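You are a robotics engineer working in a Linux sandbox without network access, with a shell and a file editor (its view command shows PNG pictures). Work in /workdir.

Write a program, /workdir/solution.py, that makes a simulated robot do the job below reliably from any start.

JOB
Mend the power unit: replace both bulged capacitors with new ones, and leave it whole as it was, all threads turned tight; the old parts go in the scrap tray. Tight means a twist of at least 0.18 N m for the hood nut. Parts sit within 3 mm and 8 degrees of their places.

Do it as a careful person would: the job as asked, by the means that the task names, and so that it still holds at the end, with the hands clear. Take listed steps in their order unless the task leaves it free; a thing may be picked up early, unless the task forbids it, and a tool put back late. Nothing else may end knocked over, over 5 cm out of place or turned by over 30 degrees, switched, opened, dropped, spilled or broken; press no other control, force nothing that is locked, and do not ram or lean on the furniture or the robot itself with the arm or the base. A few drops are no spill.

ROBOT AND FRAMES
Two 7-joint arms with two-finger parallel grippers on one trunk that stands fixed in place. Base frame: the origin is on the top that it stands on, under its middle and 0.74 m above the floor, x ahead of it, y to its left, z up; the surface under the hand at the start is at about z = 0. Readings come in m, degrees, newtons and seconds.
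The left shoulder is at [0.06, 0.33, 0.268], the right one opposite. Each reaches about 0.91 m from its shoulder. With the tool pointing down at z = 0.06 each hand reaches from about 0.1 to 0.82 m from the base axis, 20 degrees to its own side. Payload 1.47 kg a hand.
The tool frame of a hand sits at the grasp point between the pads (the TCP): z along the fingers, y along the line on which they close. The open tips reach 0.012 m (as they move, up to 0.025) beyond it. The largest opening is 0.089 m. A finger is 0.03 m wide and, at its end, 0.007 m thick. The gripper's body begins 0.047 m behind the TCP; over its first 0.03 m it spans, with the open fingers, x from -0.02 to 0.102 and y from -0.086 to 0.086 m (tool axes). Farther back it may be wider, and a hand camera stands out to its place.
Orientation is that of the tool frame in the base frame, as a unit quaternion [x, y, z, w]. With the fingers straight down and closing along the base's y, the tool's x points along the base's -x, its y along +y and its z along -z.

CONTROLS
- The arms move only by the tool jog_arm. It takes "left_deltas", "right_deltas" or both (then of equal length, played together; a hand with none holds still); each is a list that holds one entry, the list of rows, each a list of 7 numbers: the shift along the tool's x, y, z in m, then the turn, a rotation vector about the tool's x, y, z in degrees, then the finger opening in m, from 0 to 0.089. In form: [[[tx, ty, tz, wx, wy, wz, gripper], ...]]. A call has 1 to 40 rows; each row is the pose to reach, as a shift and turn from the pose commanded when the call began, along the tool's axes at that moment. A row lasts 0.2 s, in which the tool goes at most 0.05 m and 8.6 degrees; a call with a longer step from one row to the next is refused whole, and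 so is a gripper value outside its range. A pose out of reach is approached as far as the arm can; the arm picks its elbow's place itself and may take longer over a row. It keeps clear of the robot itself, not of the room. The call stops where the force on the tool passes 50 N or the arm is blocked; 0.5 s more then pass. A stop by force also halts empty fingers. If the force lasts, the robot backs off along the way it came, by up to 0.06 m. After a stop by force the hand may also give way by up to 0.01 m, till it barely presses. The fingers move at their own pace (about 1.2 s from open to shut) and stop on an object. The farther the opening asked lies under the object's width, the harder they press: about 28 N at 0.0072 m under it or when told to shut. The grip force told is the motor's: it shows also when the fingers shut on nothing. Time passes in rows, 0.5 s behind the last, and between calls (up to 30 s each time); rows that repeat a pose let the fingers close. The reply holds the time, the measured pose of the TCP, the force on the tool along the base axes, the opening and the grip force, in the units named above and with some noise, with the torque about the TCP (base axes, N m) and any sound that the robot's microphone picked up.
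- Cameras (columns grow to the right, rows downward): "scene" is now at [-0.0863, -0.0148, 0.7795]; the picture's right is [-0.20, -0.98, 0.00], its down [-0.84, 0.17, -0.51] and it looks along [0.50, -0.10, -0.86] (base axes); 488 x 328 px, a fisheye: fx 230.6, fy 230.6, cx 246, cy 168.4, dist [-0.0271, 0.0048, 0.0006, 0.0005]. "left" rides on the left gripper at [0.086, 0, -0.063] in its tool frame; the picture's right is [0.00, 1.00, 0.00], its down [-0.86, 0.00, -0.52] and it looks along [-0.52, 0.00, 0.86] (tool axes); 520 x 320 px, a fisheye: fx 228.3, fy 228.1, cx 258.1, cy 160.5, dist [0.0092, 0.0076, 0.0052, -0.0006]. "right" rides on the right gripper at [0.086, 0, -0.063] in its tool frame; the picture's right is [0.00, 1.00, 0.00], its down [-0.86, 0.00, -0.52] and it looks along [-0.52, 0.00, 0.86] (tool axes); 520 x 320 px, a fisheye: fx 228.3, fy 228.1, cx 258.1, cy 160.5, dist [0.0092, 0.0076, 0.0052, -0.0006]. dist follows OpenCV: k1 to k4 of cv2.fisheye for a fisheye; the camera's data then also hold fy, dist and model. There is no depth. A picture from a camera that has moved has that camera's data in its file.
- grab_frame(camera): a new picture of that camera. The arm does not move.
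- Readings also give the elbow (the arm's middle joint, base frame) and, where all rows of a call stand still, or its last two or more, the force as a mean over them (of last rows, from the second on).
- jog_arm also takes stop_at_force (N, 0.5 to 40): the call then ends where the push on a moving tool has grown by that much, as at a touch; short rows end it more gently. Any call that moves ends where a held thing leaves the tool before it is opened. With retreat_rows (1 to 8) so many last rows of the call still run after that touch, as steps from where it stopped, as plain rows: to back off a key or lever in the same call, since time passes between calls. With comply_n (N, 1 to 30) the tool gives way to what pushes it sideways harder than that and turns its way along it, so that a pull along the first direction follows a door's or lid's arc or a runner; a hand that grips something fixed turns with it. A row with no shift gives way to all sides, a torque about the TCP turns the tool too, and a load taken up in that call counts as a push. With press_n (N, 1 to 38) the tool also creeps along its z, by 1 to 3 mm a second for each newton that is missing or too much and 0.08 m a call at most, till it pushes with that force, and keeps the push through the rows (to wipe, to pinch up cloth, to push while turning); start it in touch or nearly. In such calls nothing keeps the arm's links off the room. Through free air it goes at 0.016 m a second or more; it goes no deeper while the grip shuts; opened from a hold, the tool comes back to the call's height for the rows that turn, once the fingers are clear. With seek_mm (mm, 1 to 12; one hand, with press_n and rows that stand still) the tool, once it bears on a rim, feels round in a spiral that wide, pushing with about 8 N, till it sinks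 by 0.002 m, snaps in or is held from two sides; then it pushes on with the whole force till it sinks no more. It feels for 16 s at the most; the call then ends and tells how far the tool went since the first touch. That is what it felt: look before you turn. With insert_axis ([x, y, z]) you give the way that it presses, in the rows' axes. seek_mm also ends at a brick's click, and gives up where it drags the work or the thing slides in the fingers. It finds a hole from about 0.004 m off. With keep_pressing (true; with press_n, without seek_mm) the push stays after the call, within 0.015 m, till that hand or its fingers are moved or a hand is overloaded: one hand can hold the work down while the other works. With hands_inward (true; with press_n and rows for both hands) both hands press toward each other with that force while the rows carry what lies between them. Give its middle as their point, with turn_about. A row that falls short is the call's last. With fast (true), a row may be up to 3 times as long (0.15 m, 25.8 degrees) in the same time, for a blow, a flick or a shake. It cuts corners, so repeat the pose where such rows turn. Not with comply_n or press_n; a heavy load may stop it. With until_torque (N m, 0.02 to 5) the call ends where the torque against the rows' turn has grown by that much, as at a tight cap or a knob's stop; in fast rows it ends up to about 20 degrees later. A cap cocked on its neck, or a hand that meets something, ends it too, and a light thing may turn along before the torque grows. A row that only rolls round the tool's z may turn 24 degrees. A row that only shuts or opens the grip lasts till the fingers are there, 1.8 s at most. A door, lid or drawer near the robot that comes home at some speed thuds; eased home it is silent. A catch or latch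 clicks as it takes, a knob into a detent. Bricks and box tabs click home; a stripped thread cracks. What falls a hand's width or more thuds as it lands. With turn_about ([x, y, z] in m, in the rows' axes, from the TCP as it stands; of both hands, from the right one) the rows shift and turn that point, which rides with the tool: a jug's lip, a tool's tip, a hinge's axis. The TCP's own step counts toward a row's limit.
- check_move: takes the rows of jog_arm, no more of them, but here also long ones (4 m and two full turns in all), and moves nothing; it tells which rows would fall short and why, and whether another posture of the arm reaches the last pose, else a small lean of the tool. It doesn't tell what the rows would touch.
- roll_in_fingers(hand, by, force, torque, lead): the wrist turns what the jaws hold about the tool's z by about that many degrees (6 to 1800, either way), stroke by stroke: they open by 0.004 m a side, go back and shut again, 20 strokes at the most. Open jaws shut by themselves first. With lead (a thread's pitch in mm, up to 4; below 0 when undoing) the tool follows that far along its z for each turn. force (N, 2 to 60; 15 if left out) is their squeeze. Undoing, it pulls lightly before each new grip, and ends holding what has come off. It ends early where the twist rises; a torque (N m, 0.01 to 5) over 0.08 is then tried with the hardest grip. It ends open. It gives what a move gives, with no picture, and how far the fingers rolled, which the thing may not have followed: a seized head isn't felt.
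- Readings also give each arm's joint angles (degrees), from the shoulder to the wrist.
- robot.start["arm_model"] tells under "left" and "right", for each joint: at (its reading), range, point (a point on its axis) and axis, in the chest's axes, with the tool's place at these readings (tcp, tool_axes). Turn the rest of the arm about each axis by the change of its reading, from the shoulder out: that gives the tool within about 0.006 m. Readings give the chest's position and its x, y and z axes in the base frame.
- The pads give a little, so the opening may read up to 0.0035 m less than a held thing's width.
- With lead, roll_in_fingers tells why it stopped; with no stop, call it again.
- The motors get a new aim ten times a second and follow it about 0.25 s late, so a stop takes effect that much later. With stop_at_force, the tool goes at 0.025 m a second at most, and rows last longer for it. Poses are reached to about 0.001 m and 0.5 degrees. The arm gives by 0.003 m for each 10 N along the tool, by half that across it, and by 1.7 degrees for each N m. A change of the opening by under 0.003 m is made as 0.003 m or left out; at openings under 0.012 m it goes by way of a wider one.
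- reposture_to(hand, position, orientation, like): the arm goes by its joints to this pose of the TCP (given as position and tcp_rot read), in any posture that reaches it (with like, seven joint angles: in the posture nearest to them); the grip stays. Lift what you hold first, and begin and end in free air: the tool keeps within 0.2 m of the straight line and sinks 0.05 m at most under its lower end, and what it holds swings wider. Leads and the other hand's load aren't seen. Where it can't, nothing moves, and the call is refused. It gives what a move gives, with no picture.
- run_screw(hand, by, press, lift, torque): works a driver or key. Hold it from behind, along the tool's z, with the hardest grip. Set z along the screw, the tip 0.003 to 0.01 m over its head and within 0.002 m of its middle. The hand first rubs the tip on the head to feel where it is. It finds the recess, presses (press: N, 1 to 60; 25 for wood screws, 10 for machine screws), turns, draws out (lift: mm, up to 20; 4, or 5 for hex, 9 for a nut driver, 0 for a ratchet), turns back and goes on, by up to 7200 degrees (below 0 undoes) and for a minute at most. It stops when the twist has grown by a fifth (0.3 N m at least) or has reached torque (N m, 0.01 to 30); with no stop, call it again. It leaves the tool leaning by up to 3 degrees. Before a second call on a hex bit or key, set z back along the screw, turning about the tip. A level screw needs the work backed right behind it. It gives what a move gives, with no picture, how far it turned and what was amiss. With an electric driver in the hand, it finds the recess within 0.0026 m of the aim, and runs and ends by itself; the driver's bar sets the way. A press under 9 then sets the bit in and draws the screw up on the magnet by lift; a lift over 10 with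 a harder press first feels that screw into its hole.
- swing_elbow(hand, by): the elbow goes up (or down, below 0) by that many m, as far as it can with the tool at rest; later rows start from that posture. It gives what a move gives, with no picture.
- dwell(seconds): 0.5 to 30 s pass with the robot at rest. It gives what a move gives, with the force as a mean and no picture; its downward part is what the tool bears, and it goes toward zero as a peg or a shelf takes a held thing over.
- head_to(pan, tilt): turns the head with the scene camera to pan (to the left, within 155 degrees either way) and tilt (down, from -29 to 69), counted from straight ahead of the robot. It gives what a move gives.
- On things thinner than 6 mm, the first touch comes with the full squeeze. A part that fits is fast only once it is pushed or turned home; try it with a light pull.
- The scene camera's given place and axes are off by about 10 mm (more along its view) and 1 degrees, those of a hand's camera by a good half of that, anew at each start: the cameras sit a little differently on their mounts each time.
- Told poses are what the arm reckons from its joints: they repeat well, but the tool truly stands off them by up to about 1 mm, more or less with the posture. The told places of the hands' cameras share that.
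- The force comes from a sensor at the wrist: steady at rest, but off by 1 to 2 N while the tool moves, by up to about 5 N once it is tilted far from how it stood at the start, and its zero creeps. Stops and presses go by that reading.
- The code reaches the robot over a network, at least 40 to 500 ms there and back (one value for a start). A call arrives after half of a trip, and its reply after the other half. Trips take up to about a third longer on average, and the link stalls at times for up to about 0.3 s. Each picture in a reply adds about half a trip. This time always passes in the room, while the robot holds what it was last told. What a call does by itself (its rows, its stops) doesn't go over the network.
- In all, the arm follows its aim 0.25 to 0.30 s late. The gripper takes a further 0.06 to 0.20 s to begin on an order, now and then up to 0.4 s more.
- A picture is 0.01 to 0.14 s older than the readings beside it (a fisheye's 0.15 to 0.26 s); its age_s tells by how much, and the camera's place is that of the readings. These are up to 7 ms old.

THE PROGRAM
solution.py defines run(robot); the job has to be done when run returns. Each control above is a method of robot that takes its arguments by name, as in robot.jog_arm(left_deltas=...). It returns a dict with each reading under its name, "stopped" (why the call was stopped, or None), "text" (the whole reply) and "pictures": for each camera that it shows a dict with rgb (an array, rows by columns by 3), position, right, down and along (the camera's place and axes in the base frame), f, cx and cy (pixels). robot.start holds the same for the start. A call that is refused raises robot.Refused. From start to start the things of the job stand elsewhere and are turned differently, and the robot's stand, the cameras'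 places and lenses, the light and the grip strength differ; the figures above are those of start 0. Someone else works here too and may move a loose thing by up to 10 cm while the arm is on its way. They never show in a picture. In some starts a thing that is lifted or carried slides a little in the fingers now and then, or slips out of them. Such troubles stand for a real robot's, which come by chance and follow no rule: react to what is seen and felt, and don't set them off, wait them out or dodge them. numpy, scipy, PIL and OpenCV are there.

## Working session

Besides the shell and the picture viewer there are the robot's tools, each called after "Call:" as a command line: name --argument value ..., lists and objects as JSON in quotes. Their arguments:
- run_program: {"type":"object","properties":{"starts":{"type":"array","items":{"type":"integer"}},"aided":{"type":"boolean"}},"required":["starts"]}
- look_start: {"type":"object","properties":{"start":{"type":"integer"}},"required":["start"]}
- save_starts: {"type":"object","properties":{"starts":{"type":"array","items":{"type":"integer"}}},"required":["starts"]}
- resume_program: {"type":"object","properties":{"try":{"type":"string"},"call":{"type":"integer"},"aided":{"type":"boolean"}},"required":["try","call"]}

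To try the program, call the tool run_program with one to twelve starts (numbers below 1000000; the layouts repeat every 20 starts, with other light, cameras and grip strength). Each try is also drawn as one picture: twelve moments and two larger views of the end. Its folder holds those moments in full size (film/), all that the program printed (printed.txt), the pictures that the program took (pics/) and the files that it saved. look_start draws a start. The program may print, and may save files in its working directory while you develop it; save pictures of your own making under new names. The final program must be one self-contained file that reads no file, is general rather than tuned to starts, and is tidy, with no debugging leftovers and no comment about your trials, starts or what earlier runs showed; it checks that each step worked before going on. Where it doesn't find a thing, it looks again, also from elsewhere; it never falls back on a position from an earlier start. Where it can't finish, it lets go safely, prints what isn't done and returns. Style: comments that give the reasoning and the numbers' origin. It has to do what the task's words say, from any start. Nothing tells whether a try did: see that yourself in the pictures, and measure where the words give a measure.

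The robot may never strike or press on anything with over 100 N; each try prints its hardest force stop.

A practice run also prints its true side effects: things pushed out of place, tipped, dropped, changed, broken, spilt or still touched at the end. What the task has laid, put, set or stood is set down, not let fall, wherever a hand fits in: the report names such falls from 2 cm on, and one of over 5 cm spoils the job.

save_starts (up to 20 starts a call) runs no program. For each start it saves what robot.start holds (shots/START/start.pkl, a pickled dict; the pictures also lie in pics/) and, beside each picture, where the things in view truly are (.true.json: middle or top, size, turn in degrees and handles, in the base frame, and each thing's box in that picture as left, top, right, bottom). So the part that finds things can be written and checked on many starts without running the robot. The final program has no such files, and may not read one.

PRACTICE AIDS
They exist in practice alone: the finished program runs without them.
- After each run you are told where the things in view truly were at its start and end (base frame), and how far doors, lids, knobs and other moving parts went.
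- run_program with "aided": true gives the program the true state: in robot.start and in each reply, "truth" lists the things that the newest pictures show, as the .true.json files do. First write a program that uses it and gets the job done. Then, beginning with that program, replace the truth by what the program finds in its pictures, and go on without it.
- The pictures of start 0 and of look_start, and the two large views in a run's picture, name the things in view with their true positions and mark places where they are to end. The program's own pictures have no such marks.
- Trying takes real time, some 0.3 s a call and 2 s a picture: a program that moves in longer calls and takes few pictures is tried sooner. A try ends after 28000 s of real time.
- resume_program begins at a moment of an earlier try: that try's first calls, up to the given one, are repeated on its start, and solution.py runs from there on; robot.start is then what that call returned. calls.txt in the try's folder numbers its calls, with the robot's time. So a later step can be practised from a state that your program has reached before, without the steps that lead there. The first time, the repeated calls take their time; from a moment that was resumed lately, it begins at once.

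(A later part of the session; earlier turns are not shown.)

```bash
cd /workdir; sed -n 800,1140p src/s5_job.py; cat src/s6_run.py
```

```text
    def take_standing(self, cap):
        """Grips a standing capacitor from above, with the camera on its stripe if the wrist can."""
        arm, views = self.arm, []
        for _ in range(4):
            self.travel(Stance(cap.p + [0, 0, CAP_ABOVE + 0.04], arm.easy_yaw(cap.p, cap.yaw + 180)), 0.037)
            views.append(self.look())
            guess = search(views[-1], CAP, cap.p, 0.005, [cap.R @ R for R in STANDING_TURNS])[0].pose
            guess = turned_to(guess, stripe_heading(views, guess))
            if self.in_holder(guess, 0.006):                            # then it rests on its flat underside
                match = fit(views, CAP, level(guess.p, self.holder.p[2] + CAP_H / 2, guess.yaw))
            else:
                match = fit(views, CAP, guess, rise=0.003, tilt=4)
            self.note('standing', match.quality, match.pose.p * 1000, match.pose.yaw, guess.yaw)
            if fit(views[-1:], CAP, match.pose).quality < 0.4:
                raise Trouble('the capacitor is no longer where it was seen')
            turned, cap = wrap(match.pose.yaw - cap.yaw), match.pose
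            if abs(turned) < 15:
                break
        stance = Stance(cap([0, 0, CAP_ABOVE]), arm.easy_yaw(cap.p, cap.yaw + 180))
        self.untried(cap, 'grip')
        arm.go(raised(stance, 0.03), exact=True)
        self.grip('capacitor', cap, stance, 2 * CAP_R)
        return cap

    def take_lying(self, cap, blocks, leaning):
        """Grips a lying capacitor across its body if the fingers have room; returns whether they had.

        leaning: the hand leans 20 degrees towards its top, so that at 70 it would stand upright."""
        if stands(cap):
            return not leaning and self.take_anyhow(cap, blocks)
        arm = self.arm
        towards, pitch = heading(cap.R[:, 2]), np.degrees(np.arcsin(cap.R[2, 2]))
        yaw = arm.easy_yaw(cap.p, towards + 180, 360 if leaning else 180)
        grasps = side_grasps(cap, yaw, pitch - 20, (0.006, 0.011, 0.003)) if leaning else side_grasps(cap, yaw, 0.0, (0, 0.008, -0.008))
        room, stance, opening = roomiest(grasps, blocks)
        self.note('room', leaning, room, wrap(yaw - towards, 180), opening)
        above = Stance(at_height(cap.p, TRAVEL_Z), yaw)
        if abs(wrap(yaw - towards, 180)) > 1 or room < 0.002 or not arm.reaches(above, raised(stance, 0.05), stance) \
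                or not self.untried(cap, 'leaning grip' if leaning else 'grip'):
            return False
        self.travel(above, opening)
        arm.go(raised(stance, 0.05))
        match = fit([self.look()], CAP, cap, tilt=1)
        self.note('pregrasp', match.quality, (match.pose.p - cap.p) * 1000)
        if match.quality < 0.15 or apart(match.pose.p, cap.p) > 0.003:  # it is in the hand's shade
            raise Trouble('the capacitor is no longer where it was seen')
        arm.go(raised(stance, 0.03), exact=True)
        self.grip('capacitor', cap, stance, 2 * CAP_R)
        arm.go(raised(stance, 0.05), above)
        return True

    def take_anyhow(self, cap, blocks):
        """Lifts a capacitor in any pose if the fingers have room; returns whether they had."""
        room, stance, opening = roomiest(any_grasps(cap, heading(cap.R[:, 2])), blocks)
        self.note('fish', room, stance and (stance.p - cap.p) * 1000, stance and stance.yaw, opening)
        if room < 0.0005 or not self.untried(cap, 'grip'):
            return False
        stance = stance._replace(yaw=self.arm.easy_yaw(stance.p, stance.yaw, 180))
        self.travel(stance._replace(p=at_height(stance.p, cap_block(cap).top.p[2] + 0.010 + REACH_OF_TIPS)), opening, exact=True)
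        self.grip('capacitor', cap, stance, 2 * CAP_R)
        if self.arm.lift(0.155):
            self.untried(cap, 'grip')
            raise Trouble('the fallen capacitor is caught')
        return True

    def drag_clear(self, cap, blocks):
        """Slides a hemmed-in capacitor to where the fingers fit, their tips riding on its back."""
        arm = self.arm
        yaw = arm.easy_yaw(cap.p, heading(cap.R[:, 2]), 180)
        rides = [(Stance(cap.p + turn('z', yaw) @ [along, aside, 0.011 + REACH_OF_TIPS], yaw), 0.012)
                 for aside in (0, 0.003, -0.003) for along in (0, 0.008, -0.008, 0.016, -0.016)]
        room, stance, _ = roomiest(rides, blocks)
        if room < 0:                                                    # then crosswise, by friction alone
            stance = roomiest(rides + [(rides[0][0]._replace(yaw=arm.easy_yaw(cap.p, yaw + 90, 180)), 0.012)], blocks)[1]
        outline = cap_block(cap)
        body = at_height(outline.top.p, cap.p[2]) + chop(rectangle(outline.half_x, outline.half_y, 0), 0.004)[:, 0] @ outline.top.R.T
        hand = tool_pose(stance)(gripper_points(0.012))

        def squeeze(points, shift):
            way = min(clearance(points + shift * share, blocks) for share in (0.2, 0.4, 0.6, 0.8, 1))
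            return max(min(clearance(points, blocks), 0.002) - way, 0)

        def merit(shift):
            room = roomiest(side_grasps(Pose(cap.p + shift, cap.R), yaw, 0, [0]), blocks)[0]
            spare = min(clearance(body + shift, blocks), 0.018)
            return room + spare / 5 - 3 * (squeeze(body, shift) + squeeze(hand, shift)) - np.linalg.norm(shift) / 100

        shifts = [outline.top.R @ turn('z', angle) @ [length, 0, 0] for length in (0.015, 0.03, 0.045, 0.06) for angle in range(0, 360, 30)]
        shifts = sorted((shift for shift in shifts if not self.over_unit(cap.p) or self.over_unit(cap.p + shift, -0.01)), key=merit, reverse=True)
        shift = next((shift for shift in shifts if self.untried(cap, ('drag', heading(shift) // 60))), shifts[0])
        self.note('drag', shift * 1000, (stance.p - cap.p) * 1000)
        self.travel(stance._replace(p=at_height(stance.p, outline.top.p[2] + 0.010 + REACH_OF_TIPS)), 0.012, exact=True)
        if arm.feel(raised(stance, -0.004), 3, stride=0.002):
            arm.play(arm.line(arm.aim, arm.aim._replace(p=arm.aim.p + shift), 0.012, 0.003), press_n=5)
            arm.aim = arm.aim._replace(p=arm.pose.p)
        arm.go(raised(arm.aim, 0.04))
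        self.loose['capacitor'] = Pose(cap.p + shift, cap.R)

    def cap_in_unit(self):
        """The pose of a capacitor that has fallen on the circuit board, or None.

        It may lean in any way among the other parts, so it is looked at from four sides."""
        self.sight_unit()
        views, near = [], self.loose['capacitor'].p
        for _ in range(2):
            point = self.unit(np.clip(self.unit.local(near), [-0.03, -0.08, TRAVEL_Z], [0.03, 0.08, TRAVEL_Z]))
            for yaw in self.arm.middle_yaw(point) + np.array([-135, -45, 45, 135]):
                self.travel(Stance(point, yaw), 0.089)
                views.append(self.look())
            cap, hidden = stray_cap(views, self.unit, unit_blocks(self.unit, self.filled))
            self.note('stray', hidden, self.unit.local(cap.p) * 1000, cap.R[:, 2])
            if hidden < 100:
                return None
            if apart(cap.p, near) < 0.045:
                break
            near = cap.p
        self.loose['capacitor'] = cap
        return cap

    def fish_out(self):
        """Lifts a fallen capacitor out of the unit; returns whether there was one."""
        for _ in range(5):
            cap = 'capacitor' in self.loose and self.over_unit(self.loose['capacitor'].p, 0.05) and self.cap_in_unit()
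            if not cap or self.take_anyhow(cap, self.blocks()):
                return bool(cap)
            self.drag_clear(cap, self.blocks())
        raise Trouble('the fallen capacitor cannot be gripped')

    # ------------------------------------------------------------------------ old capacitors

    def socket(self, y):
        """A seated capacitor's pose in the unit's frame; every stripe faces the same end."""
        return level([0, y], BOARD_Z + CAP_H / 2, -90)

    def tell_bulged(self):
        self.sight_unit()
        views = [self.look_at(self.unit([0, y, BOARD_Z + CAP_H]), self.unit.yaw + 180, 0.15) for y in (0.044, -0.044)]
        stains = {y: stained(views, self.unit @ self.socket(y)) for y in SOCKETS}
        self.note('stains', stains)
        ranked = sorted(SOCKETS, key=stains.get, reverse=True)
        if stains[ranked[1]] < 2 * stains[ranked[2]] + 0.05:
            raise Trouble('it is not clear which capacitors are bulged')
        self.bulged = sorted(ranked[:2])
        self.scrapped = self.tray_share(self.locate_tray())

    def tray_floor(self, x=0.0, y=0.0):
        return self.tray @ Pose([x, y, TRAY_FLOOR_Z - TRAY_Z])

    def tray_share(self, view):
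        share = covered(view, self.tray_floor(), 0.04, 0.056)
        self.note('tray share', share)
        return share

    def tray_gained(self):
        """Whether one more capacitor lies in the tray; it hides 0.08 of the floor, or 0.04 on end."""
        share = self.tray_share(self.locate_tray())
        if share < self.scrapped + 0.02:
            return False
        self.scrapped = share
        self.loose.pop('capacitor', None)
        return True

    def pull(self, y, bulged=True):
        """Draws a capacitor straight out of its socket, which takes about 9 N."""
        arm = self.arm
        self.travel(Stance(self.unit([0, y, 0.108]), self.unit.yaw + 90), 0.035)
        view = self.look()
        self.check_unit(view)
        cap = self.unit @ self.socket(y)
        self.note('old', fit([view], CAP, cap).quality, stained([view], cap))
        if bulged and stained([view], cap) < 0.2:
            if 'capacitor' in self.loose:                               # it came out before it slipped
                self.filled.discard(y)
            raise Moved('the bulged capacitor is not where it was')
        stance = Stance(cap.p + [0, 0, CAP_ABOVE], cap.yaw + 180)
        arm.descend(raised(stance, 0.03), exact=True)
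        self.grip('capacitor', cap, stance, 2 * CAP_R)
        if arm.feel(raised(stance, 0.02), 25, stride=0.003):
            raise Trouble('the capacitor does not come out')
        self.filled.discard(y)

    def retrieve(self):
        """Picks up an old capacitor that has fallen beside the unit."""
        for _ in range(4):
            cap, blocks = self.find_loose(bulged=True)
            if upright(cap):
                return self.take_standing(cap)
            if self.take_lying(cap, blocks, leaning=False):
                return cap
            self.drag_clear(cap, blocks)
        raise Trouble('the fallen capacitor cannot be gripped')

    def scrap(self):
        """Sets the held capacitor down on the barer half of the tray's floor."""
        arm = self.arm
        self.travel(Stance(at_height(self.tray.p, 0.155), self.side_yaw(self.tray.p)), over=0.155)
        view = self.locate_tray()
        spot = min((self.tray_floor(y=y) for y in (0.029, -0.029)), key=lambda spot: covered(view, spot, 0.035, 0.02))
        yaw = arm.easy_yaw(spot.p, spot.yaw, 180)
        # Upright it would balance on its pins.  From 12 degrees on it surely tips, and is given room to.
        lean = 18.0 * (self.held.R[2, 2] < -0.94)
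        cap = tool_pose(Stance(spot.p, yaw, lean)) @ self.held
        point = spot.p + [0, 0, resting_height(cap)] + turn('z', yaw) @ [-0.012 * bool(lean), 0, 0]
        stance = stance_for(self.held, point, yaw, lean)
        self.travel(raised(stance, 0.02))
        self.lower(stance, 0.008)
        self.note('scrap', arm.pose.p[2] - stance.p[2])
        self.loose['capacitor'] = self.release(0.036)

    def remove_cap(self, index):
        y = self.bulged[index]
        if y in self.filled:
            self.pull(y)
        elif self.tray_gained():
            return
        elif not self.fish_out():
            self.retrieve()
        self.scrap()
        if not self.tray_gained():
            raise Trouble('the old capacitor is not in the tray')

    # ------------------------------------------------------------------------ new capacitors

    def stand_in_holder(self, blocks):
        """Stands the held capacitor in a free hole of the holder; returns its pose there."""
        arm = self.arm
        view = self.locate_holder()
        holes = [self.holder @ Pose([0, y, 0]) for y in HOLES]
        self.note('holes', [fit([view], HOLE, hole).quality for hole in holes])
        holes = sorted((hole.p + [0, 0, CAP_H / 2] for hole in holes if fit([view], HOLE, hole).quality > 0.6),
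                       key=lambda hole: -apart(hole, self.unit.p))
        leaning = stance_for(self.held, np.zeros(3), 0).lean > 30
        yaws = LEANING_YAWS if leaning else [self.unit.yaw - 90 - yaw_in_hand(self.held)]
        cap = self.lean_down([stance_for(self.held, hole, arm.easy_yaw(hole, yaw)) for hole in holes for yaw in yaws], blocks, 0.036)
        self.loose['capacitor'] = level(cap.p, holes[0][2], cap.yaw)
        return self.loose['capacitor']

    def lay_aside(self):
        """Lays the held capacitor down where it can be taken with a leaning hand."""
        arm = self.arm
        spot = self.free_spot(self.site @ level([-0.135, -0.08], MAT_Z, 0), 0.035, 0.04)
        lean = 40.0 * (self.held.R[2, 2] > 0.8)                         # on its flat top it tips only beyond 32 degrees
        cap = tool_pose(Stance(np.zeros(3), 0.0, lean)) @ self.held
        yaw = arm.easy_yaw(spot.p, self.site.yaw - 90 - heading(cap.R[:, 2]))
        stance = stance_for(self.held, spot.p + [0, 0, resting_height(cap)], yaw, lean)
        self.travel(raised(stance, 0.014))
        self.lower(stance, MAT_Z + 0.004)
        self.note('aside', arm.pose.p[2] - stance.p[2])
        self.loose['capacitor'] = self.release(0.036)

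    def standing_spare(self):
        """Finds a spare and, if it lies, stands it in the holder."""
        for _ in range(6):
            cap, blocks = self.find_loose(bulged=False)
            if upright(cap):
                return cap, blocks
            if self.take_lying(cap, blocks, leaning=True):
                return self.stand_in_holder(blocks), blocks
            if self.take_lying(cap, blocks, leaning=False):
                self.lay_aside()
            else:
                self.drag_clear(cap, blocks)
        raise Trouble('no spare capacitor could be stood up')

    def take_spare(self):
        """Ends with a new capacitor held from above, its stripe towards the camera."""
        cap, blocks = self.standing_spare()
        for _ in range(3):
            cap = self.take_standing(cap)
            if self.in_holder(cap) and abs(wrap(yaw_in_hand(self.held) - 180)) < 10:
                self.haven = cap.p, self.arm.aim.yaw
                return
            cap = self.stand_in_holder(blocks)
        raise Trouble('the spare capacitor cannot be gripped square')

    def install_cap(self, index):
        y = self.bulged[index]
        seat = self.socket(y)
        self.sight_unit()
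        if y in self.filled:                                            # an earlier try left it there askew
            self.pull(y, bulged=False)
            self.stand_in_holder(self.blocks())
        elif self.fish_out():
            self.lay_aside()
        self.take_spare()
        self.recheck(HELD_CAP, self.look())
        self.travel(raised(self.seat_stance(HELD_CAP, seat), 0.06), over=0.155)
        self.arm.descend(raised(self.seat_stance(HELD_CAP, seat), PIN_H + 0.006))
        self.mate(HELD_CAP, seat, PIN_H, 18)                            # the pins slide from 10 N on
        self.release(0.035, 0.04)
        self.filled.add(y)
        self.loose.pop('capacitor', None)
        match = fit([self.look()], CAP, self.unit @ seat, rise=0.004, tilt=3)
        self.note('new', match.quality, (self.unit.local(match.pose.p) - seat.p) * 1000, match.pose.yaw - self.unit.yaw, match.pose.R[:2, 2] * 57.3)
        if match.quality < 0.35 or np.linalg.norm(self.unit.local(match.pose.p) - seat.p) > 0.004:
            raise Trouble('the new capacitor does not sit right')

    # ------------------------------------------------------------------------ all of it

    def park_right_arm(self):
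        """Out to its own side, turning with the shoulder so that the wrist stays as it is."""
        arm = Arm(self.robot, 'right')
        up = Stance(np.array([0.3, arm.aim.p[1], 0.36]), arm.aim.yaw)
        arm.go(arm.aim._replace(p=at_height(arm.aim.p, 0.36)), up, Stance(np.array([0.2, -0.6, 0.36]), arm.aim.yaw - 90))

    def withdraw(self):
        """High over the front of the unit."""
        self.travel(Stance(self.site([-0.02, -0.05, 0.22]), self.site.yaw + 90))

    def attempt(self, step, *arguments, tries=8):
        """Runs a step, which must be able to start from whatever an earlier try left behind."""
        moved = False
        for left in reversed(range(tries)):
            try:
                if self.site and abs(self.arm.joints[2]) > 30:          # straight moves let the elbow wander
                    self.withdraw()
                    self.arm.straighten()
                if moved:
                    self.sight_unit()
                return step(*arguments)
            except (Trouble, self.robot.Refused) as trouble:
                print(f'{step.__name__.replace("_", " ")}: {trouble}')
                moved = isinstance(trouble, Moved)
                self.let_go()
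                if not left:
                    raise

    def steps(self):
        """(what, how, with what), in the leaflet's order."""
        return [('clear the right arm away', self.park_right_arm), ('find the unit', self.find_unit),
                *[(f'take the {part.name} off', self.take_off, part) for part in (*NUTS, HOOD_PART, BAR_PART)],
                ('tell the bulged capacitors', self.tell_bulged),
                *[(f'scrap bulged capacitor {k + 1}', self.remove_cap, k) for k in range(2)],
                *[(f'fit new capacitor {k + 1}', self.install_cap, k) for k in range(2)],
                *[(f'put the {part.name} back', self.put_back, part) for part in (BAR_PART, HOOD_PART, *NUTS)],
                *[(f'tighten the {nut.name}', self.tighten, nut) for nut in NUTS],
                ('withdraw the hand', self.withdraw)]


def run(robot):
    job = Job(robot)
    steps = job.steps()
    for done, (_, step, *arguments) in enumerate(steps):
        try:
            job.attempt(step, *arguments)
        except Exception as error:                                      # whatever it was, the hand must end clear
            job.let_go()
            print(f'Stopped: {error}.  Not done: ' + ', '.join(what for what, *_ in steps[done:]) + '.')
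            return
    print('Done: both capacitors are replaced, the old ones are in the tray and the nuts are tight.')
```

```bash
cd /workdir; cat src/s3_arm.py; cat src/s4_hand.py
```

```text
# ---------------------------------------------------------------------------- moving

class Trouble(Exception):
    """A step did not work; it may be worth another try."""


class Dropped(Trouble):
    """What the fingers held is no longer between them."""


class FellShort(Trouble):
    """The arm does not reach the goal."""


class Moved(Trouble):
    """The unit is not where it was."""


# Where the tool is: at yaw 0 the camera is on the robot's side; a positive lean tips the
# camera's side up.  The yaw is never wrapped, for the wrist cannot turn all the way round.
Stance = namedtuple('Stance', 'p yaw lean', defaults=(0.0,))
SHOULDERS = {'left': np.array([0.06, 0.33, 0.268]), 'right': np.array([0.06, -0.33, 0.268])}
WRIST_RANGE = 150.0              # of the last joint's 175: nearer its end the elbow swings away


def tool_pose(stance):
    return Pose(stance.p, turn('z', stance.yaw) @ turn('y', stance.lean) @ np.diag([-1.0, 1.0, -1.0]))


def raised(stance, by):
    return stance._replace(p=stance.p + [0, 0, by])


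def between(a, b, share):
    return Stance(*(u + share * (v - u) for u, v in zip(a, b)))


class Arm:
    """One arm, moved along straight lines between stances."""

    def __init__(self, robot, side):
        self.robot, self.side = robot, side
        self.shoulder = SHOULDERS[side]
        self.read(robot.start)
        # Yaws are counted so that the wrist is in the middle with the camera away from the shoulder.
        self.aim = self.measured(self.joints[6] + heading(self.pose.p - self.shoulder) + 180)._replace(lean=0.0)
        self.opening = min(self.width, 0.089)
        self.holding = None      # width of the thing in the fingers

    def read(self, reply):
        def reading(name):
            return np.array(reply[f'{self.side}_{name}'], float)

        self.pose = Pose(reading('position'), Rotation.from_quat(reading('tcp_rot')).as_matrix())
        self.force, self.torque = reading('contact_force'), reading('wrist_torque')
        self.width, self.joints = float(reading('gripper_width')), reading('joint angles')
        self.text = reply['text']

    def measured(self, near_yaw):
        R = self.pose.R
        yaw = near_yaw + wrap(heading(R[:, 1]) - 90 - near_yaw)
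        return Stance(self.pose.p, yaw, np.degrees(np.arctan2(R[2, 0], -R[2, 2])))

    def middle_yaw(self, point):
        """The yaw at which the left wrist would be in the middle of its range above point."""
        swing = wrap(heading(point - self.shoulder) - heading(self.aim.p - self.shoulder))
        return self.aim.yaw - self.joints[6] + swing

    def easy_yaw(self, point, yaw, period=360, spread=WRIST_RANGE):
        """The like of yaw that is nearest the middle of the wrist's range, or as near as it goes."""
        middle = self.middle_yaw(point)
        return middle + np.clip(wrap(yaw - middle, period), -spread, spread)

    def deltas(self, rows):
        """jog_arm's argument for (stance, opening) rows."""
        start, table = tool_pose(self.aim), []
        for stance, opening in rows:
            step = start.inverse() @ tool_pose(stance)
            spin = Rotation.from_matrix(step.R).as_rotvec(degrees=True)
            if stance.lean == self.aim.lean == 0:                       # a plain roll may pass 180
                spin = [0, 0, self.aim.yaw - stance.yaw]
            table.append([float(value) for value in (*step.p, *spin, opening)])
        return {f'{self.side}_deltas': [table]}

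    def line(self, start, goal, opening, stride=0.045):
        """Rows from start to goal, each within jog_arm's limits."""
        length, yaw, lean = np.linalg.norm(goal.p - start.p), goal.yaw - start.yaw, goal.lean - start.lean
        rolls = start.lean == goal.lean == 0 and length < 1e-5 * abs(yaw)
        twist = 23.9 if rolls else 8.4
        count = int(np.ceil(max(length / stride, np.hypot(yaw, lean) / twist, 1) - 1e-9))
        return [(between(start, goal, k / count), opening) for k in range(1, count)] + [(goal, opening)]

    def play(self, rows, **options):
        """Runs the rows; returns whether they were stopped on the way."""
        while rows:
            # A turn with a lean is written as one rotation vector, so it has to stay under 180.
            count = next((k for k, (stance, _) in enumerate(rows[:40]) if k and (stance.lean or self.aim.lean)
                          and abs(stance.yaw - self.aim.yaw) + abs(stance.lean - self.aim.lean) > 170), 40)
            batch, rows = rows[:count], rows[count:]
            reply = self.robot.jog_arm(**self.deltas(batch), **options)
            self.read(reply)
            if reply['stopped']:
                path = [(self.aim, self.opening)] + batch
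                passed = [(between(a, b, share), opening) for (a, _), (b, opening) in zip(path, path[1:])
                          for share in np.linspace(0, 1, 21)]
                self.aim, self.opening = min(passed, key=lambda row: np.hypot(*self.error(row[0]) * [1000, 1]))
            else:
                self.aim, self.opening = batch[-1]
            if self.holding and self.opening == 0 and self.width < self.holding - 0.006:
                self.holding = None
                raise Dropped('the part slipped out of the fingers')
            if reply['stopped']:
                return True
        return False

    def error(self, stance):
        """How far the tool is from the stance: (m, degrees)."""
        spin = Rotation.from_matrix(self.pose.R.T @ tool_pose(stance).R).magnitude()
        return np.array([np.linalg.norm(self.pose.p - stance.p), np.degrees(spin)])

    def go(self, *stances, opening=None, exact=False):
        """Through free air by way of the stances.  exact: correct even half a millimetre."""
        opening = self.opening if opening is None else opening
        goal, rows = stances[-1], []
        for start, end in zip((self.aim,) + stances, stances):
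            rows += self.line(start, end, opening, 0.03 if self.holding else 0.045)
        if self.play(rows + rows[-1:]):                                 # the last row twice, to come to rest
            raise Trouble('the hand was stopped on its way')
        distance, angle = self.error(goal)
        if distance > 0.0015 or angle > 0.8:
            self.aim = self.measured(goal.yaw)
            if distance > 0.012 or angle > 5:
                raise FellShort('the hand fell short of its goal')
        elif exact and distance > 0.0005:
            # The joints' play adds to a short move, so only part of the error is made up.
            self.aim = goal._replace(p=goal.p + 0.6 * (self.pose.p - goal.p))
        else:
            return
        self.play(self.line(self.aim, goal, opening) + [(goal, opening)])

    def feel(self, goal, force, stride=0.005):
        """Slowly to the goal; returns whether a push of that force ended the move first."""
        return self.play(self.line(self.aim, goal, self.opening, stride), stop_at_force=force)

    def descend(self, goal, exact=False):
        """Down to where the way should be free, slowly enough to stop if it is not."""
        if self.feel(goal, 8):
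            raise Trouble('something is in the way')
        if exact:
            self.go(goal, exact=True)

    def lift(self, z):
        """Straight up; returns whether the load is caught.  A pull of 13 N would tip the unit."""
        goal = self.aim._replace(p=at_height(self.aim.p, z))
        caught = self.feel(goal, 10 + np.clip(self.force[2], 0, 20))    # a push that is left eases first
        if not caught and self.error(goal)[0] > 0.0015:
            self.go(goal)
        return caught

    def press(self, force, seconds, **options):
        """Pushes along the tool with a steady force."""
        self.play([(self.aim, self.opening)] * round(seconds / 0.2), press_n=force, **options)
        self.aim = self.measured(self.aim.yaw)._replace(lean=self.aim.lean)

    def fingers(self, opening):
        self.holding = None
        self.play([(self.aim, opening)])

    def straighten(self):
        """Puts the elbow back on top, the tool ending where it is; it may stray by some cm."""
        swing = heading(self.aim.p - self.shoulder)
        orientation = Rotation.from_matrix(tool_pose(self.aim).R).as_quat().tolist()
        joints = [-float(swing), 0, 0, 135, 0, 55, float(wrap(self.aim.yaw - swing - 180))]
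        try:
            self.read(self.robot.reposture_to(hand=self.side, position=self.aim.p.tolist(), orientation=orientation, like=joints))
        except self.robot.Refused:
            print('the elbow stays as it is')

    def reaches(self, *stances):
        """Whether the arm can go by way of the stances without falling short."""
        rows = [(between(start, end, share), self.opening)
                for start, end in zip((self.aim,) + stances, stances) for share in (0.25, 0.5, 0.75, 1)]
        return 'every row is in reach' in self.robot.check_move(**self.deltas(rows))['text']


# ---------------------------------------------------------------------------- room for the hand

# Something in the way, as an upright block: its level pose (with the height of its top) and its
# half size, to which a radius may be added all round.
Block = namedtuple('Block', 'top half_x half_y radius', defaults=(0.0,))

# What stands on the circuit board: x, y and height of the top, then the size of its block.
FIXTURES = [(0.0455, -0.045, 0.051, 0.0075, 0.035),                     # heat sink
            (0.043, 0.055, 0.051, 0.008, 0.020), (0.042, 0.054, 0.044, 0.012, 0.014),       # transformer
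            (-0.046, 0.010, 0.038, 0, 0, 0.004), (-0.046, -0.080, 0.038, 0, 0, 0.004),      # small parts
            (-0.046, -0.022, 0.030, 0.004, 0.010), *[(0, y, STUD_Z, 0, 0, 0.005) for y in STUDS]]
CAP_BODY = np.vstack([circle(CAP_R, z, count=16) for z in (-CAP_H / 2, 0, CAP_H / 2)])
CAP_HULL = np.vstack([CAP_BODY, circle(0.005, -CAP_H / 2 - PIN_H, count=6)])


@lru_cache(maxsize=None)
def gripper_points(opening):
    """Points on the fingers, between them and on the gripper's body, in the tool frame."""
    points = []
    for up in (0, 0.005, 0.010, 0.015, 0.025, 0.035, 0.045, 0.06):     # above the fingertips
        points += [[x, y, REACH_OF_TIPS - up] for x in (-0.015, -0.011, -0.007, 0, 0.007, 0.011, 0.015)
                   for y in np.linspace(-1, 1, 15) * (opening / 2 + finger_thickness(up, x))]
    wide = 0.0415 + opening / 2                                         # 0.086 when fully open
    points += [[x, y, -0.047] for x in np.linspace(-0.02, 0.102, 14) for y in np.linspace(-wide, wide, 14)]
    # Further back: the camera on one side, the motor's round housing on the other.
    points += [[x, y, z] for x in (0.11, -0.04) for y in np.linspace(-0.04, 0.04, 9) for z in (-0.077, -0.11, -0.15)]
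    return np.array(points)


def clearance(points, blocks):
    """The least distance of the points from the blocks; below zero if one is inside."""
    least = np.inf
    for block in blocks:
        local = block.top.local(points)
        out = np.abs(local[:, :2]) - [block.half_x, block.half_y]
        beside = np.hypot(*np.maximum(out, 0).T) + np.minimum(out.max(1), 0) - block.radius
        least = min(least, np.maximum(beside, local[:, 2]).min())
    return least


def over(point, blocks, margin):
    return bool(clearance(np.array([at_height(point, 0)]), blocks) < margin)


def cap_block(cap):
    """A capacitor with its pins, standing or lying."""
    flat = np.hypot(*cap.R[:2, 2])
    middle = cap([0, 0, -PIN_H / 2])
    top = cap.p[2] + abs(cap.R[2, 2]) * CAP_H / 2 + flat * CAP_R
    return Block(level(middle, top, heading(cap.R[:, 2])), max(CAP_R, flat * (CAP_H + PIN_H) / 2), CAP_R)


def tray_blocks(tray):
    return [Block(tray @ Pose([side * 0.046, 0, 0]), 0.002, 0.065) for side in (-1, 1)] + \
           [Block(tray @ Pose([0, side * 0.063, 0]), 0.048, 0.002) for side in (-1, 1)]


def unit_blocks(unit, sockets):
    """The open unit: its base first, then what stands on it, with capacitors in those sockets."""
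    sizes = [(0, 0, BOARD_Z - 0.002, 0.069, 0.122), *FIXTURES, *[(0, y, BOARD_Z + CAP_H, 0, 0, CAP_R) for y in sockets]]
    return [Block(unit @ Pose(size[:3]), *size[3:]) for size in sizes]


def hood_blocks(hood):
    return [Block(hood, 0.063, 0.114), Block(hood @ Pose([0, 0, HANDLE_H]), 0.008, 0.035)]


def bar_blocks(bar):
    return [Block(bar, 0.008, 0.107)]


def nut_blocks(nut):
    return [Block(Pose(nut.p + [0, 0, NUT_R * np.hypot(*nut.R[:2, 2])]), 0, 0, NUT_R)]


def holder_blocks(holder):
    return [Block(holder, 0.018, 0.053)]


def mat_block(site):
    return Block(site @ Pose([0, 0, MAT_Z]), MAT_FRONT, MAT_SIDE)


def leaflet_blocks(site):
    """It leans back by 34 degrees: three steps."""
    return [Block(site @ Pose([LEAFLET_X + back + 0.1, 0, top]), 0.1, 0.2) for back, top in ((0, 0.07), (0.045, 0.14), (0.09, 0.28))]


def stance_for(held, point, yaw, lean=None):
    """The stance at that yaw which has a held part's origin at point; without a lean, upright."""
    if lean is None:
        lean = np.degrees(np.arctan2(held.R[0, 2], -held.R[2, 2]))
        lean = lean if abs(lean) > 0.7 else 0.0
    return Stance(point - tool_pose(Stance(np.zeros(3), yaw, lean))(held.p), yaw, lean)


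def yaw_in_hand(held):
    """By how much the upright part's yaw exceeds the tool's."""
    return (tool_pose(stance_for(held, np.zeros(3), 0.0)) @ held).yaw


def resting_height(cap):
    """Of a capacitor's middle over its lowest point."""
    return -(CAP_HULL @ cap.R[2]).min()


# Openings for a capacitor's 25 mm, with the hand's offset to one side: the more play the better.
CAP_OPENINGS = ((0.037, 0), (0.034, 0.0025), (0.034, -0.0025), (0.029, 0))


def side_grasps(cap, yaw, lean, shifts):
    """(stance, opening) pairs that take a lying capacitor across its body, the roomiest first.

    The lowest corner of the fingertips stays 1.5 mm above what the capacitor lies on."""
    tool = tool_pose(Stance(np.zeros(3), yaw, lean)).R
    floor = cap.p[2] - CAP_R * np.hypot(*cap.R[:2, 2]) - abs(cap.R[2, 2]) * CAP_H / 2
    lowest = floor + 0.0015 - REACH_OF_TIPS * tool[2, 2] + 0.015 * abs(tool[2, 0])
    for opening, aside in CAP_OPENINGS:
        for shift in shifts:
            middle = cap([0, 0, shift]) + aside * tool[:, 1]
            depth = max((middle[2] - lowest) / tool[2, 2], 0.013)
            yield Stance(middle - depth * tool[:, 2], yaw, lean), opening


def any_grasps(cap, square):
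    """The like for a capacitor in any pose, even by one end or somewhat off the square yaw.

    The pads must cover 12 mm of its length; the more they do and the squarer, the better."""
    rings = cap(np.array([circle(CAP_R, z, count=16) for z in np.linspace(-CAP_H / 2, CAP_H / 2, 21)]))
    holds = []
    for yaw in square + np.array([0, 8, -8, 16, -16, 30, -30, 45, -45, 65, -65, 90]):
        for along in np.linspace(-0.024, 0.024, 9):
            for tips in np.linspace(-0.010, 0.010, 5):                  # over its middle
                tool = tool_pose(Stance(cap.p + turn('z', yaw) @ [along, 0, tips + REACH_OF_TIPS], yaw))
                x, y, z = tool.local(rings).T
                pinched = np.count_nonzero((np.abs(x.mean(0)) < 0.015) & (z.mean(0) < REACH_OF_TIPS - 0.003))
                if pinched >= 6:
                    across = y[(np.abs(x) < 0.017) & (z < REACH_OF_TIPS)]
                    width, middle = np.ptp(across), tool([0, (across.max() + across.min()) / 2, 0])
                    holds.append((2000 * width + 100 * abs(along) - pinched, width, Stance(middle, yaw), tool.R[:, 1]))
    holds.sort(key=lambda hold: hold[0])
    return [(stance._replace(p=stance.p + aside * side), opening) for opening, aside in CAP_OPENINGS
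            for _, width, stance, side in holds if width < min(opening - 2 * abs(aside) - 0.002, 2 * CAP_R + 0.006)]


def room_for(stance, opening, blocks, enough=0.003):
    """Round the hand; more than enough is no better."""
    return min(clearance(tool_pose(stance)(gripper_points(opening)), blocks), enough)


def roomiest(grasps, blocks):
    """The first of the grasps with the most room: (room, stance, opening)."""
    best = -np.inf, None, None
    for stance, opening in grasps:
        room = room_for(stance, opening, blocks)
        if room > best[0]:
            best = room, stance, opening
        if room == 0.003:
            break
    return best


class BoardMap:
    """What one view shows of the circuit board, by square millimetres.

    strange is 1 where something grey hides it, and 0 where a known part or a finger does.  Where
    it is orange it is only slightly below 0, since a leak's stain has the same colour."""

    def __init__(self, view, unit, parts):
        self.unit, self.eye = unit, unit.local(view.eye.p)
        x, y = np.meshgrid(np.arange(-56, 57) / 1000, np.arange(-106, 107) / 1000)
        board = unit(np.dstack([x, y, 0 * x + BOARD_Z]))
        bare = view.shows(board).astype(np.float32)
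        for part in parts:
            top = part.top(np.vstack([circle(part.radius + 0.001, 0, count=12) + corner
                                      for corner in rectangle(part.half_x, part.half_y, 0)]))
            bare *= 1 - self.hidden_by(np.vstack([top, top * [1, 1, 0] + [0, 0, BOARD_Z]]))
        red, _, blue = cv2.split(cv2.GaussianBlur(view.colours(board), (0, 0), 0.7))
        warmth = (red - blue) / (red + blue + 10)
        grey = np.clip(4 - 6 * warmth / np.percentile(warmth, 70), 0, 1).astype(np.float32)
        grey = cv2.morphologyEx(grey * bare, cv2.MORPH_OPEN, np.ones((2, 2)))
        self.strange = 1.2 * grey - 0.2 * bare

    def cells(self, points):
        """Where on the board the points appear."""
        rays = self.unit.local(points) - self.eye
        return np.float32((self.eye + rays * (BOARD_Z - self.eye[2]) / rays[..., 2:])[..., :2] * 1000 + [56, 106])

    def hidden_by(self, points):
        mask = np.zeros((213, 113), np.uint8)
        cv2.fillConvexPoly(mask, np.rint(cv2.convexHull(self.cells(points)) * 16).astype(np.int32), 255, cv2.LINE_AA, 4)
        return mask / np.float32(255)


def stray_cap(views, unit, blocks):
    """The pose, clear of the unit's blocks, in which a capacitor hides most of what is strange.

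    Also returns how much that is, in square millimetres a view."""
    maps = [BoardMap(view, unit, blocks[1:]) for view in views]
    spots = unit(np.concatenate([lattice(0.064, 0.114) + [0, 0, BOARD_Z + z] for z in (0.0125, 0.02, 0.028, 0.038)]))
    votes = sum(cv2.remap(cv2.GaussianBlur(m.strange, (0, 0), 8), m.cells(spots), None, cv2.INTER_LINEAR) for m in maps)
    middle = spots.reshape(-1, 3)[votes.argmax()]

    def pose(x):
        return Pose(middle + x[:3] / 1000, turn('z', 3 * x[3]) @ turn('y', 3 * x[4]))

    def cost(x):
        # It tends to lie low, and the parts' blocks are up to 3 mm too generous.
        hull = pose(x)(CAP_HULL)
        overlap = max(BOARD_Z - hull[:, 2].min(), -0.003 - clearance(hull, blocks[1:]), 0)
        height = hull[:, 2].mean() - BOARD_Z - CAP_R
        return 5e4 * overlap + 3e3 * height - np.mean([(m.hidden_by(hull) * m.strange).sum() for m in maps])

    def descend(x):
        simplex = x + np.vstack([np.zeros(5), 4 * np.eye(5)])
        return minimize(cost, x, method='Nelder-Mead', options={'initial_simplex': simplex, 'xatol': 0.3, 'fatol': 2})

    starts = [np.array([0, 0, 0, yaw / 3, tilt / 3]) for yaw in range(0, 360, 30) for tilt in (20, 45, 70, 90, 135)]
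    best = descend(min(map(descend, sorted(starts, key=cost)[:8]), key=lambda result: result.fun).x)
    return pose(best.x), -best.fun
```

```bash
cd /workdir; cat dev/lg.sh; grep -n "step\|hood\|touch\|pushed\|sought\|held" runs/028_start169/log.txt | grep -v "^.*jog" | sed -n 1,200p | cut -c1-220 | tail -70
```

```text
#!/bin/bash
# compact log view: lg.sh run [from [to]]
sed -e 's/left joints allow a turn about the tool.s z of: \[[^]]*\]//; s/right joints allow.*//' -e 's/  */ /g' -e 's/, / /g' -e "s/{'stop_at_force': \([0-9.]*\)}/sf\1/" -e 's/STOP stopped in row \([0-9]*\) (left hand): the force on the tool changed by as much as was asked.\{0,8\}/TOUCH r\1/' -e 's/ lean=-\?0\.[0-2]//' /workdir/runs/$1/log.txt | grep -v '^ *\[[0-9]*\] t=[0-9.]* pic' | grep -v '^ *File\|~~\|^  *[a-z]\|^$\|^During' | awk -v a="${2:-0}" -v b="${3:-99999}" '{ if (match($0,/^ *\[[0-9]+\]/)) { n=substr($0,RSTART,RLENGTH); gsub(/[^0-9]/,"",n); n+=0 } if (n>=a+0 && n<=b+0) print }' | { if [ -z "$Q" ]; then sed 's/ q=\[[^]]*\]//'; else cat; fi; } | cut -c1-${W:-260}
8:* hood 0.96 [350.2   94.12  83.14] -0.11
108:== 4 take the hood off 252.7
115:* locate hood 0.88 [349.06  99.38  77.  ] -0.26 [0. 0. 1.]
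118:* pick hood 0.86 [348.95  99.22  77.  ] -0.27 [0. 0. 1.] 89.74 (0, 0)
128:* laid hood -9.911e-05
281:* held 0.92 [-0.15  0.31 22.1 ] -179.14 was [-0.06  0.   22.1 ] 179.52 free 0.95 [-0.05  0.07 22.32] [-0.69  0.65] 
287:* held 0.94 [-0.17  0.3  22.1 ] -179.18 was [-0.15  0.31 22.1 ] -179.14 free 0.94 [-0.14  0.31 22.09] [-0.08  0.02] 
292:* touch [-0.36 -0.65  7.8 ] [-0.1  0.3  0. ]
294:* pushed [ 0.54 -0.65  5.7 ] [ 0.3  0.  17. ]
295:  [222] t=507.7 l2 {'press_n': 18, 'seek_mm': 3} p=[352.9  77.1  71.4] yaw=-269.7 lean=-0.7 F=[-0.2, -0.6, 0.3] Tz=0.1 w=0.0248 q=[ 21   3  19 142   2  39 -51] STOP stopped in row 2 (left hand): it sank and bears aga
296:* sought [ 3.74 -0.85  3.3 ] [-0.2 -0.6  0.3]
301:* held 0.92 [-0.71 -0.01 22.08] 178.48 was [-0.17  0.3  22.1 ] -179.18 free 0.92 [-0.16  0.3  21.83] [-0.77 -0.75] 
306:* touch [-0.37  0.08  6.72] [-0.2  0.5  0.2]
308:* pushed [ 0.43 -0.72  6.42] [ 1.   0.6 17.9]
309:  [231] t=527.7 l2 {'press_n': 18, 'seek_mm': 3} p=[352.5  77.8  68.1] yaw=-268.7 lean=-1.1 F=[0.3, -0.1, 0.7] Tz=0.01 w=0.0248 q=[ 21   4  19 142   1  39 -50] STOP stopped in row 2 (left hand): it sank and bears aga
310:* sought [3.63 0.38 0.02] [ 0.3 -0.1  0.7]
345:* held 0.75 [-0.5   0.45 22.1 ] -178.30 was [-0.08  0.   22.1 ] 179.77 free 0.77 [-0.06  0.04 22.4 ] [-1.66  0.86] 
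352:* held 0.92 [-0.44  0.44 22.1 ] -178.17 was [-0.5   0.45 22.1 ] -178.30 free 0.93 [-0.51  0.45 22.23] [-0.36 -0.04] 
356:* touch [-0.92 -0.59  8.  ] [ 0.   0.5 -0.1]
358:* pushed [-0.42 -0.69  6.  ] [-0.9 -0.1 17.4]
359:  [267] t=606.9 l2 {'press_n': 18, 'seek_mm': 3} p=[349.7 165.   70.7] yaw=84.3 lean=-0.8 F=[-2.8, 4.6, 9.6] Tz=0.03 w=0.0248 q=[ 20  -8  10 155   2  34 -67]  left joints allow a turn about the tool's z of: [110.0, -
360:* sought [ 0.08 -0.59  2.6 ] [-2.8  4.6  9.6]
450:* held 0.85 [-18.25  -0.16  18.04] -90.40 was [-18.24   0.    18.04] -90.07 free 0.87 [-18.22   0.04  20.59] [-1.55 -5.37] 
455:* touch [0.66 0.58 3.06] [0.  1.3 1.4]
457:* pushed [ 0.76 -0.22  1.66] [-0.2  1.3  6.2]
465:== 12 put the hood back 733.7
471:* locate hood 0.93 [344.07 304.19  59.  ] 89.43 [0. 0. 1.]
474:* pick hood 0.88 [344.09 304.26  59.  ] 89.44 [0. 0. 1.] 179.43 (0, 0)
484:* held 0.72 [ 0.38  0.2  27.9 ] -90.16 was [ 0.49  0.   27.9 ] -89.99 free 0.73 [ 0.24  0.25 28.35] [0.08 0.13] 
487:* touch [0.12 0.4  3.9 ] [ 0.5  0.5 -1.7]
489:* pushed [ 0.62 -1.2   2.3 ] [-0.8 -0.1  3.7]
495:* locate hood 0.87 [349.44  99.16  79.3 ] 0.04216 [-0.   -0.02  1.  ]
496:* back hood [ 0.47 -0.96  2.3 ] 0.22
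580:    now[0] = k; do_steps(job, [k])
582:  File "solution.py", line 2225, in do_steps
583:    job.attempt(step, *args, tries=TRIES)
586:    return step(*arguments)
```

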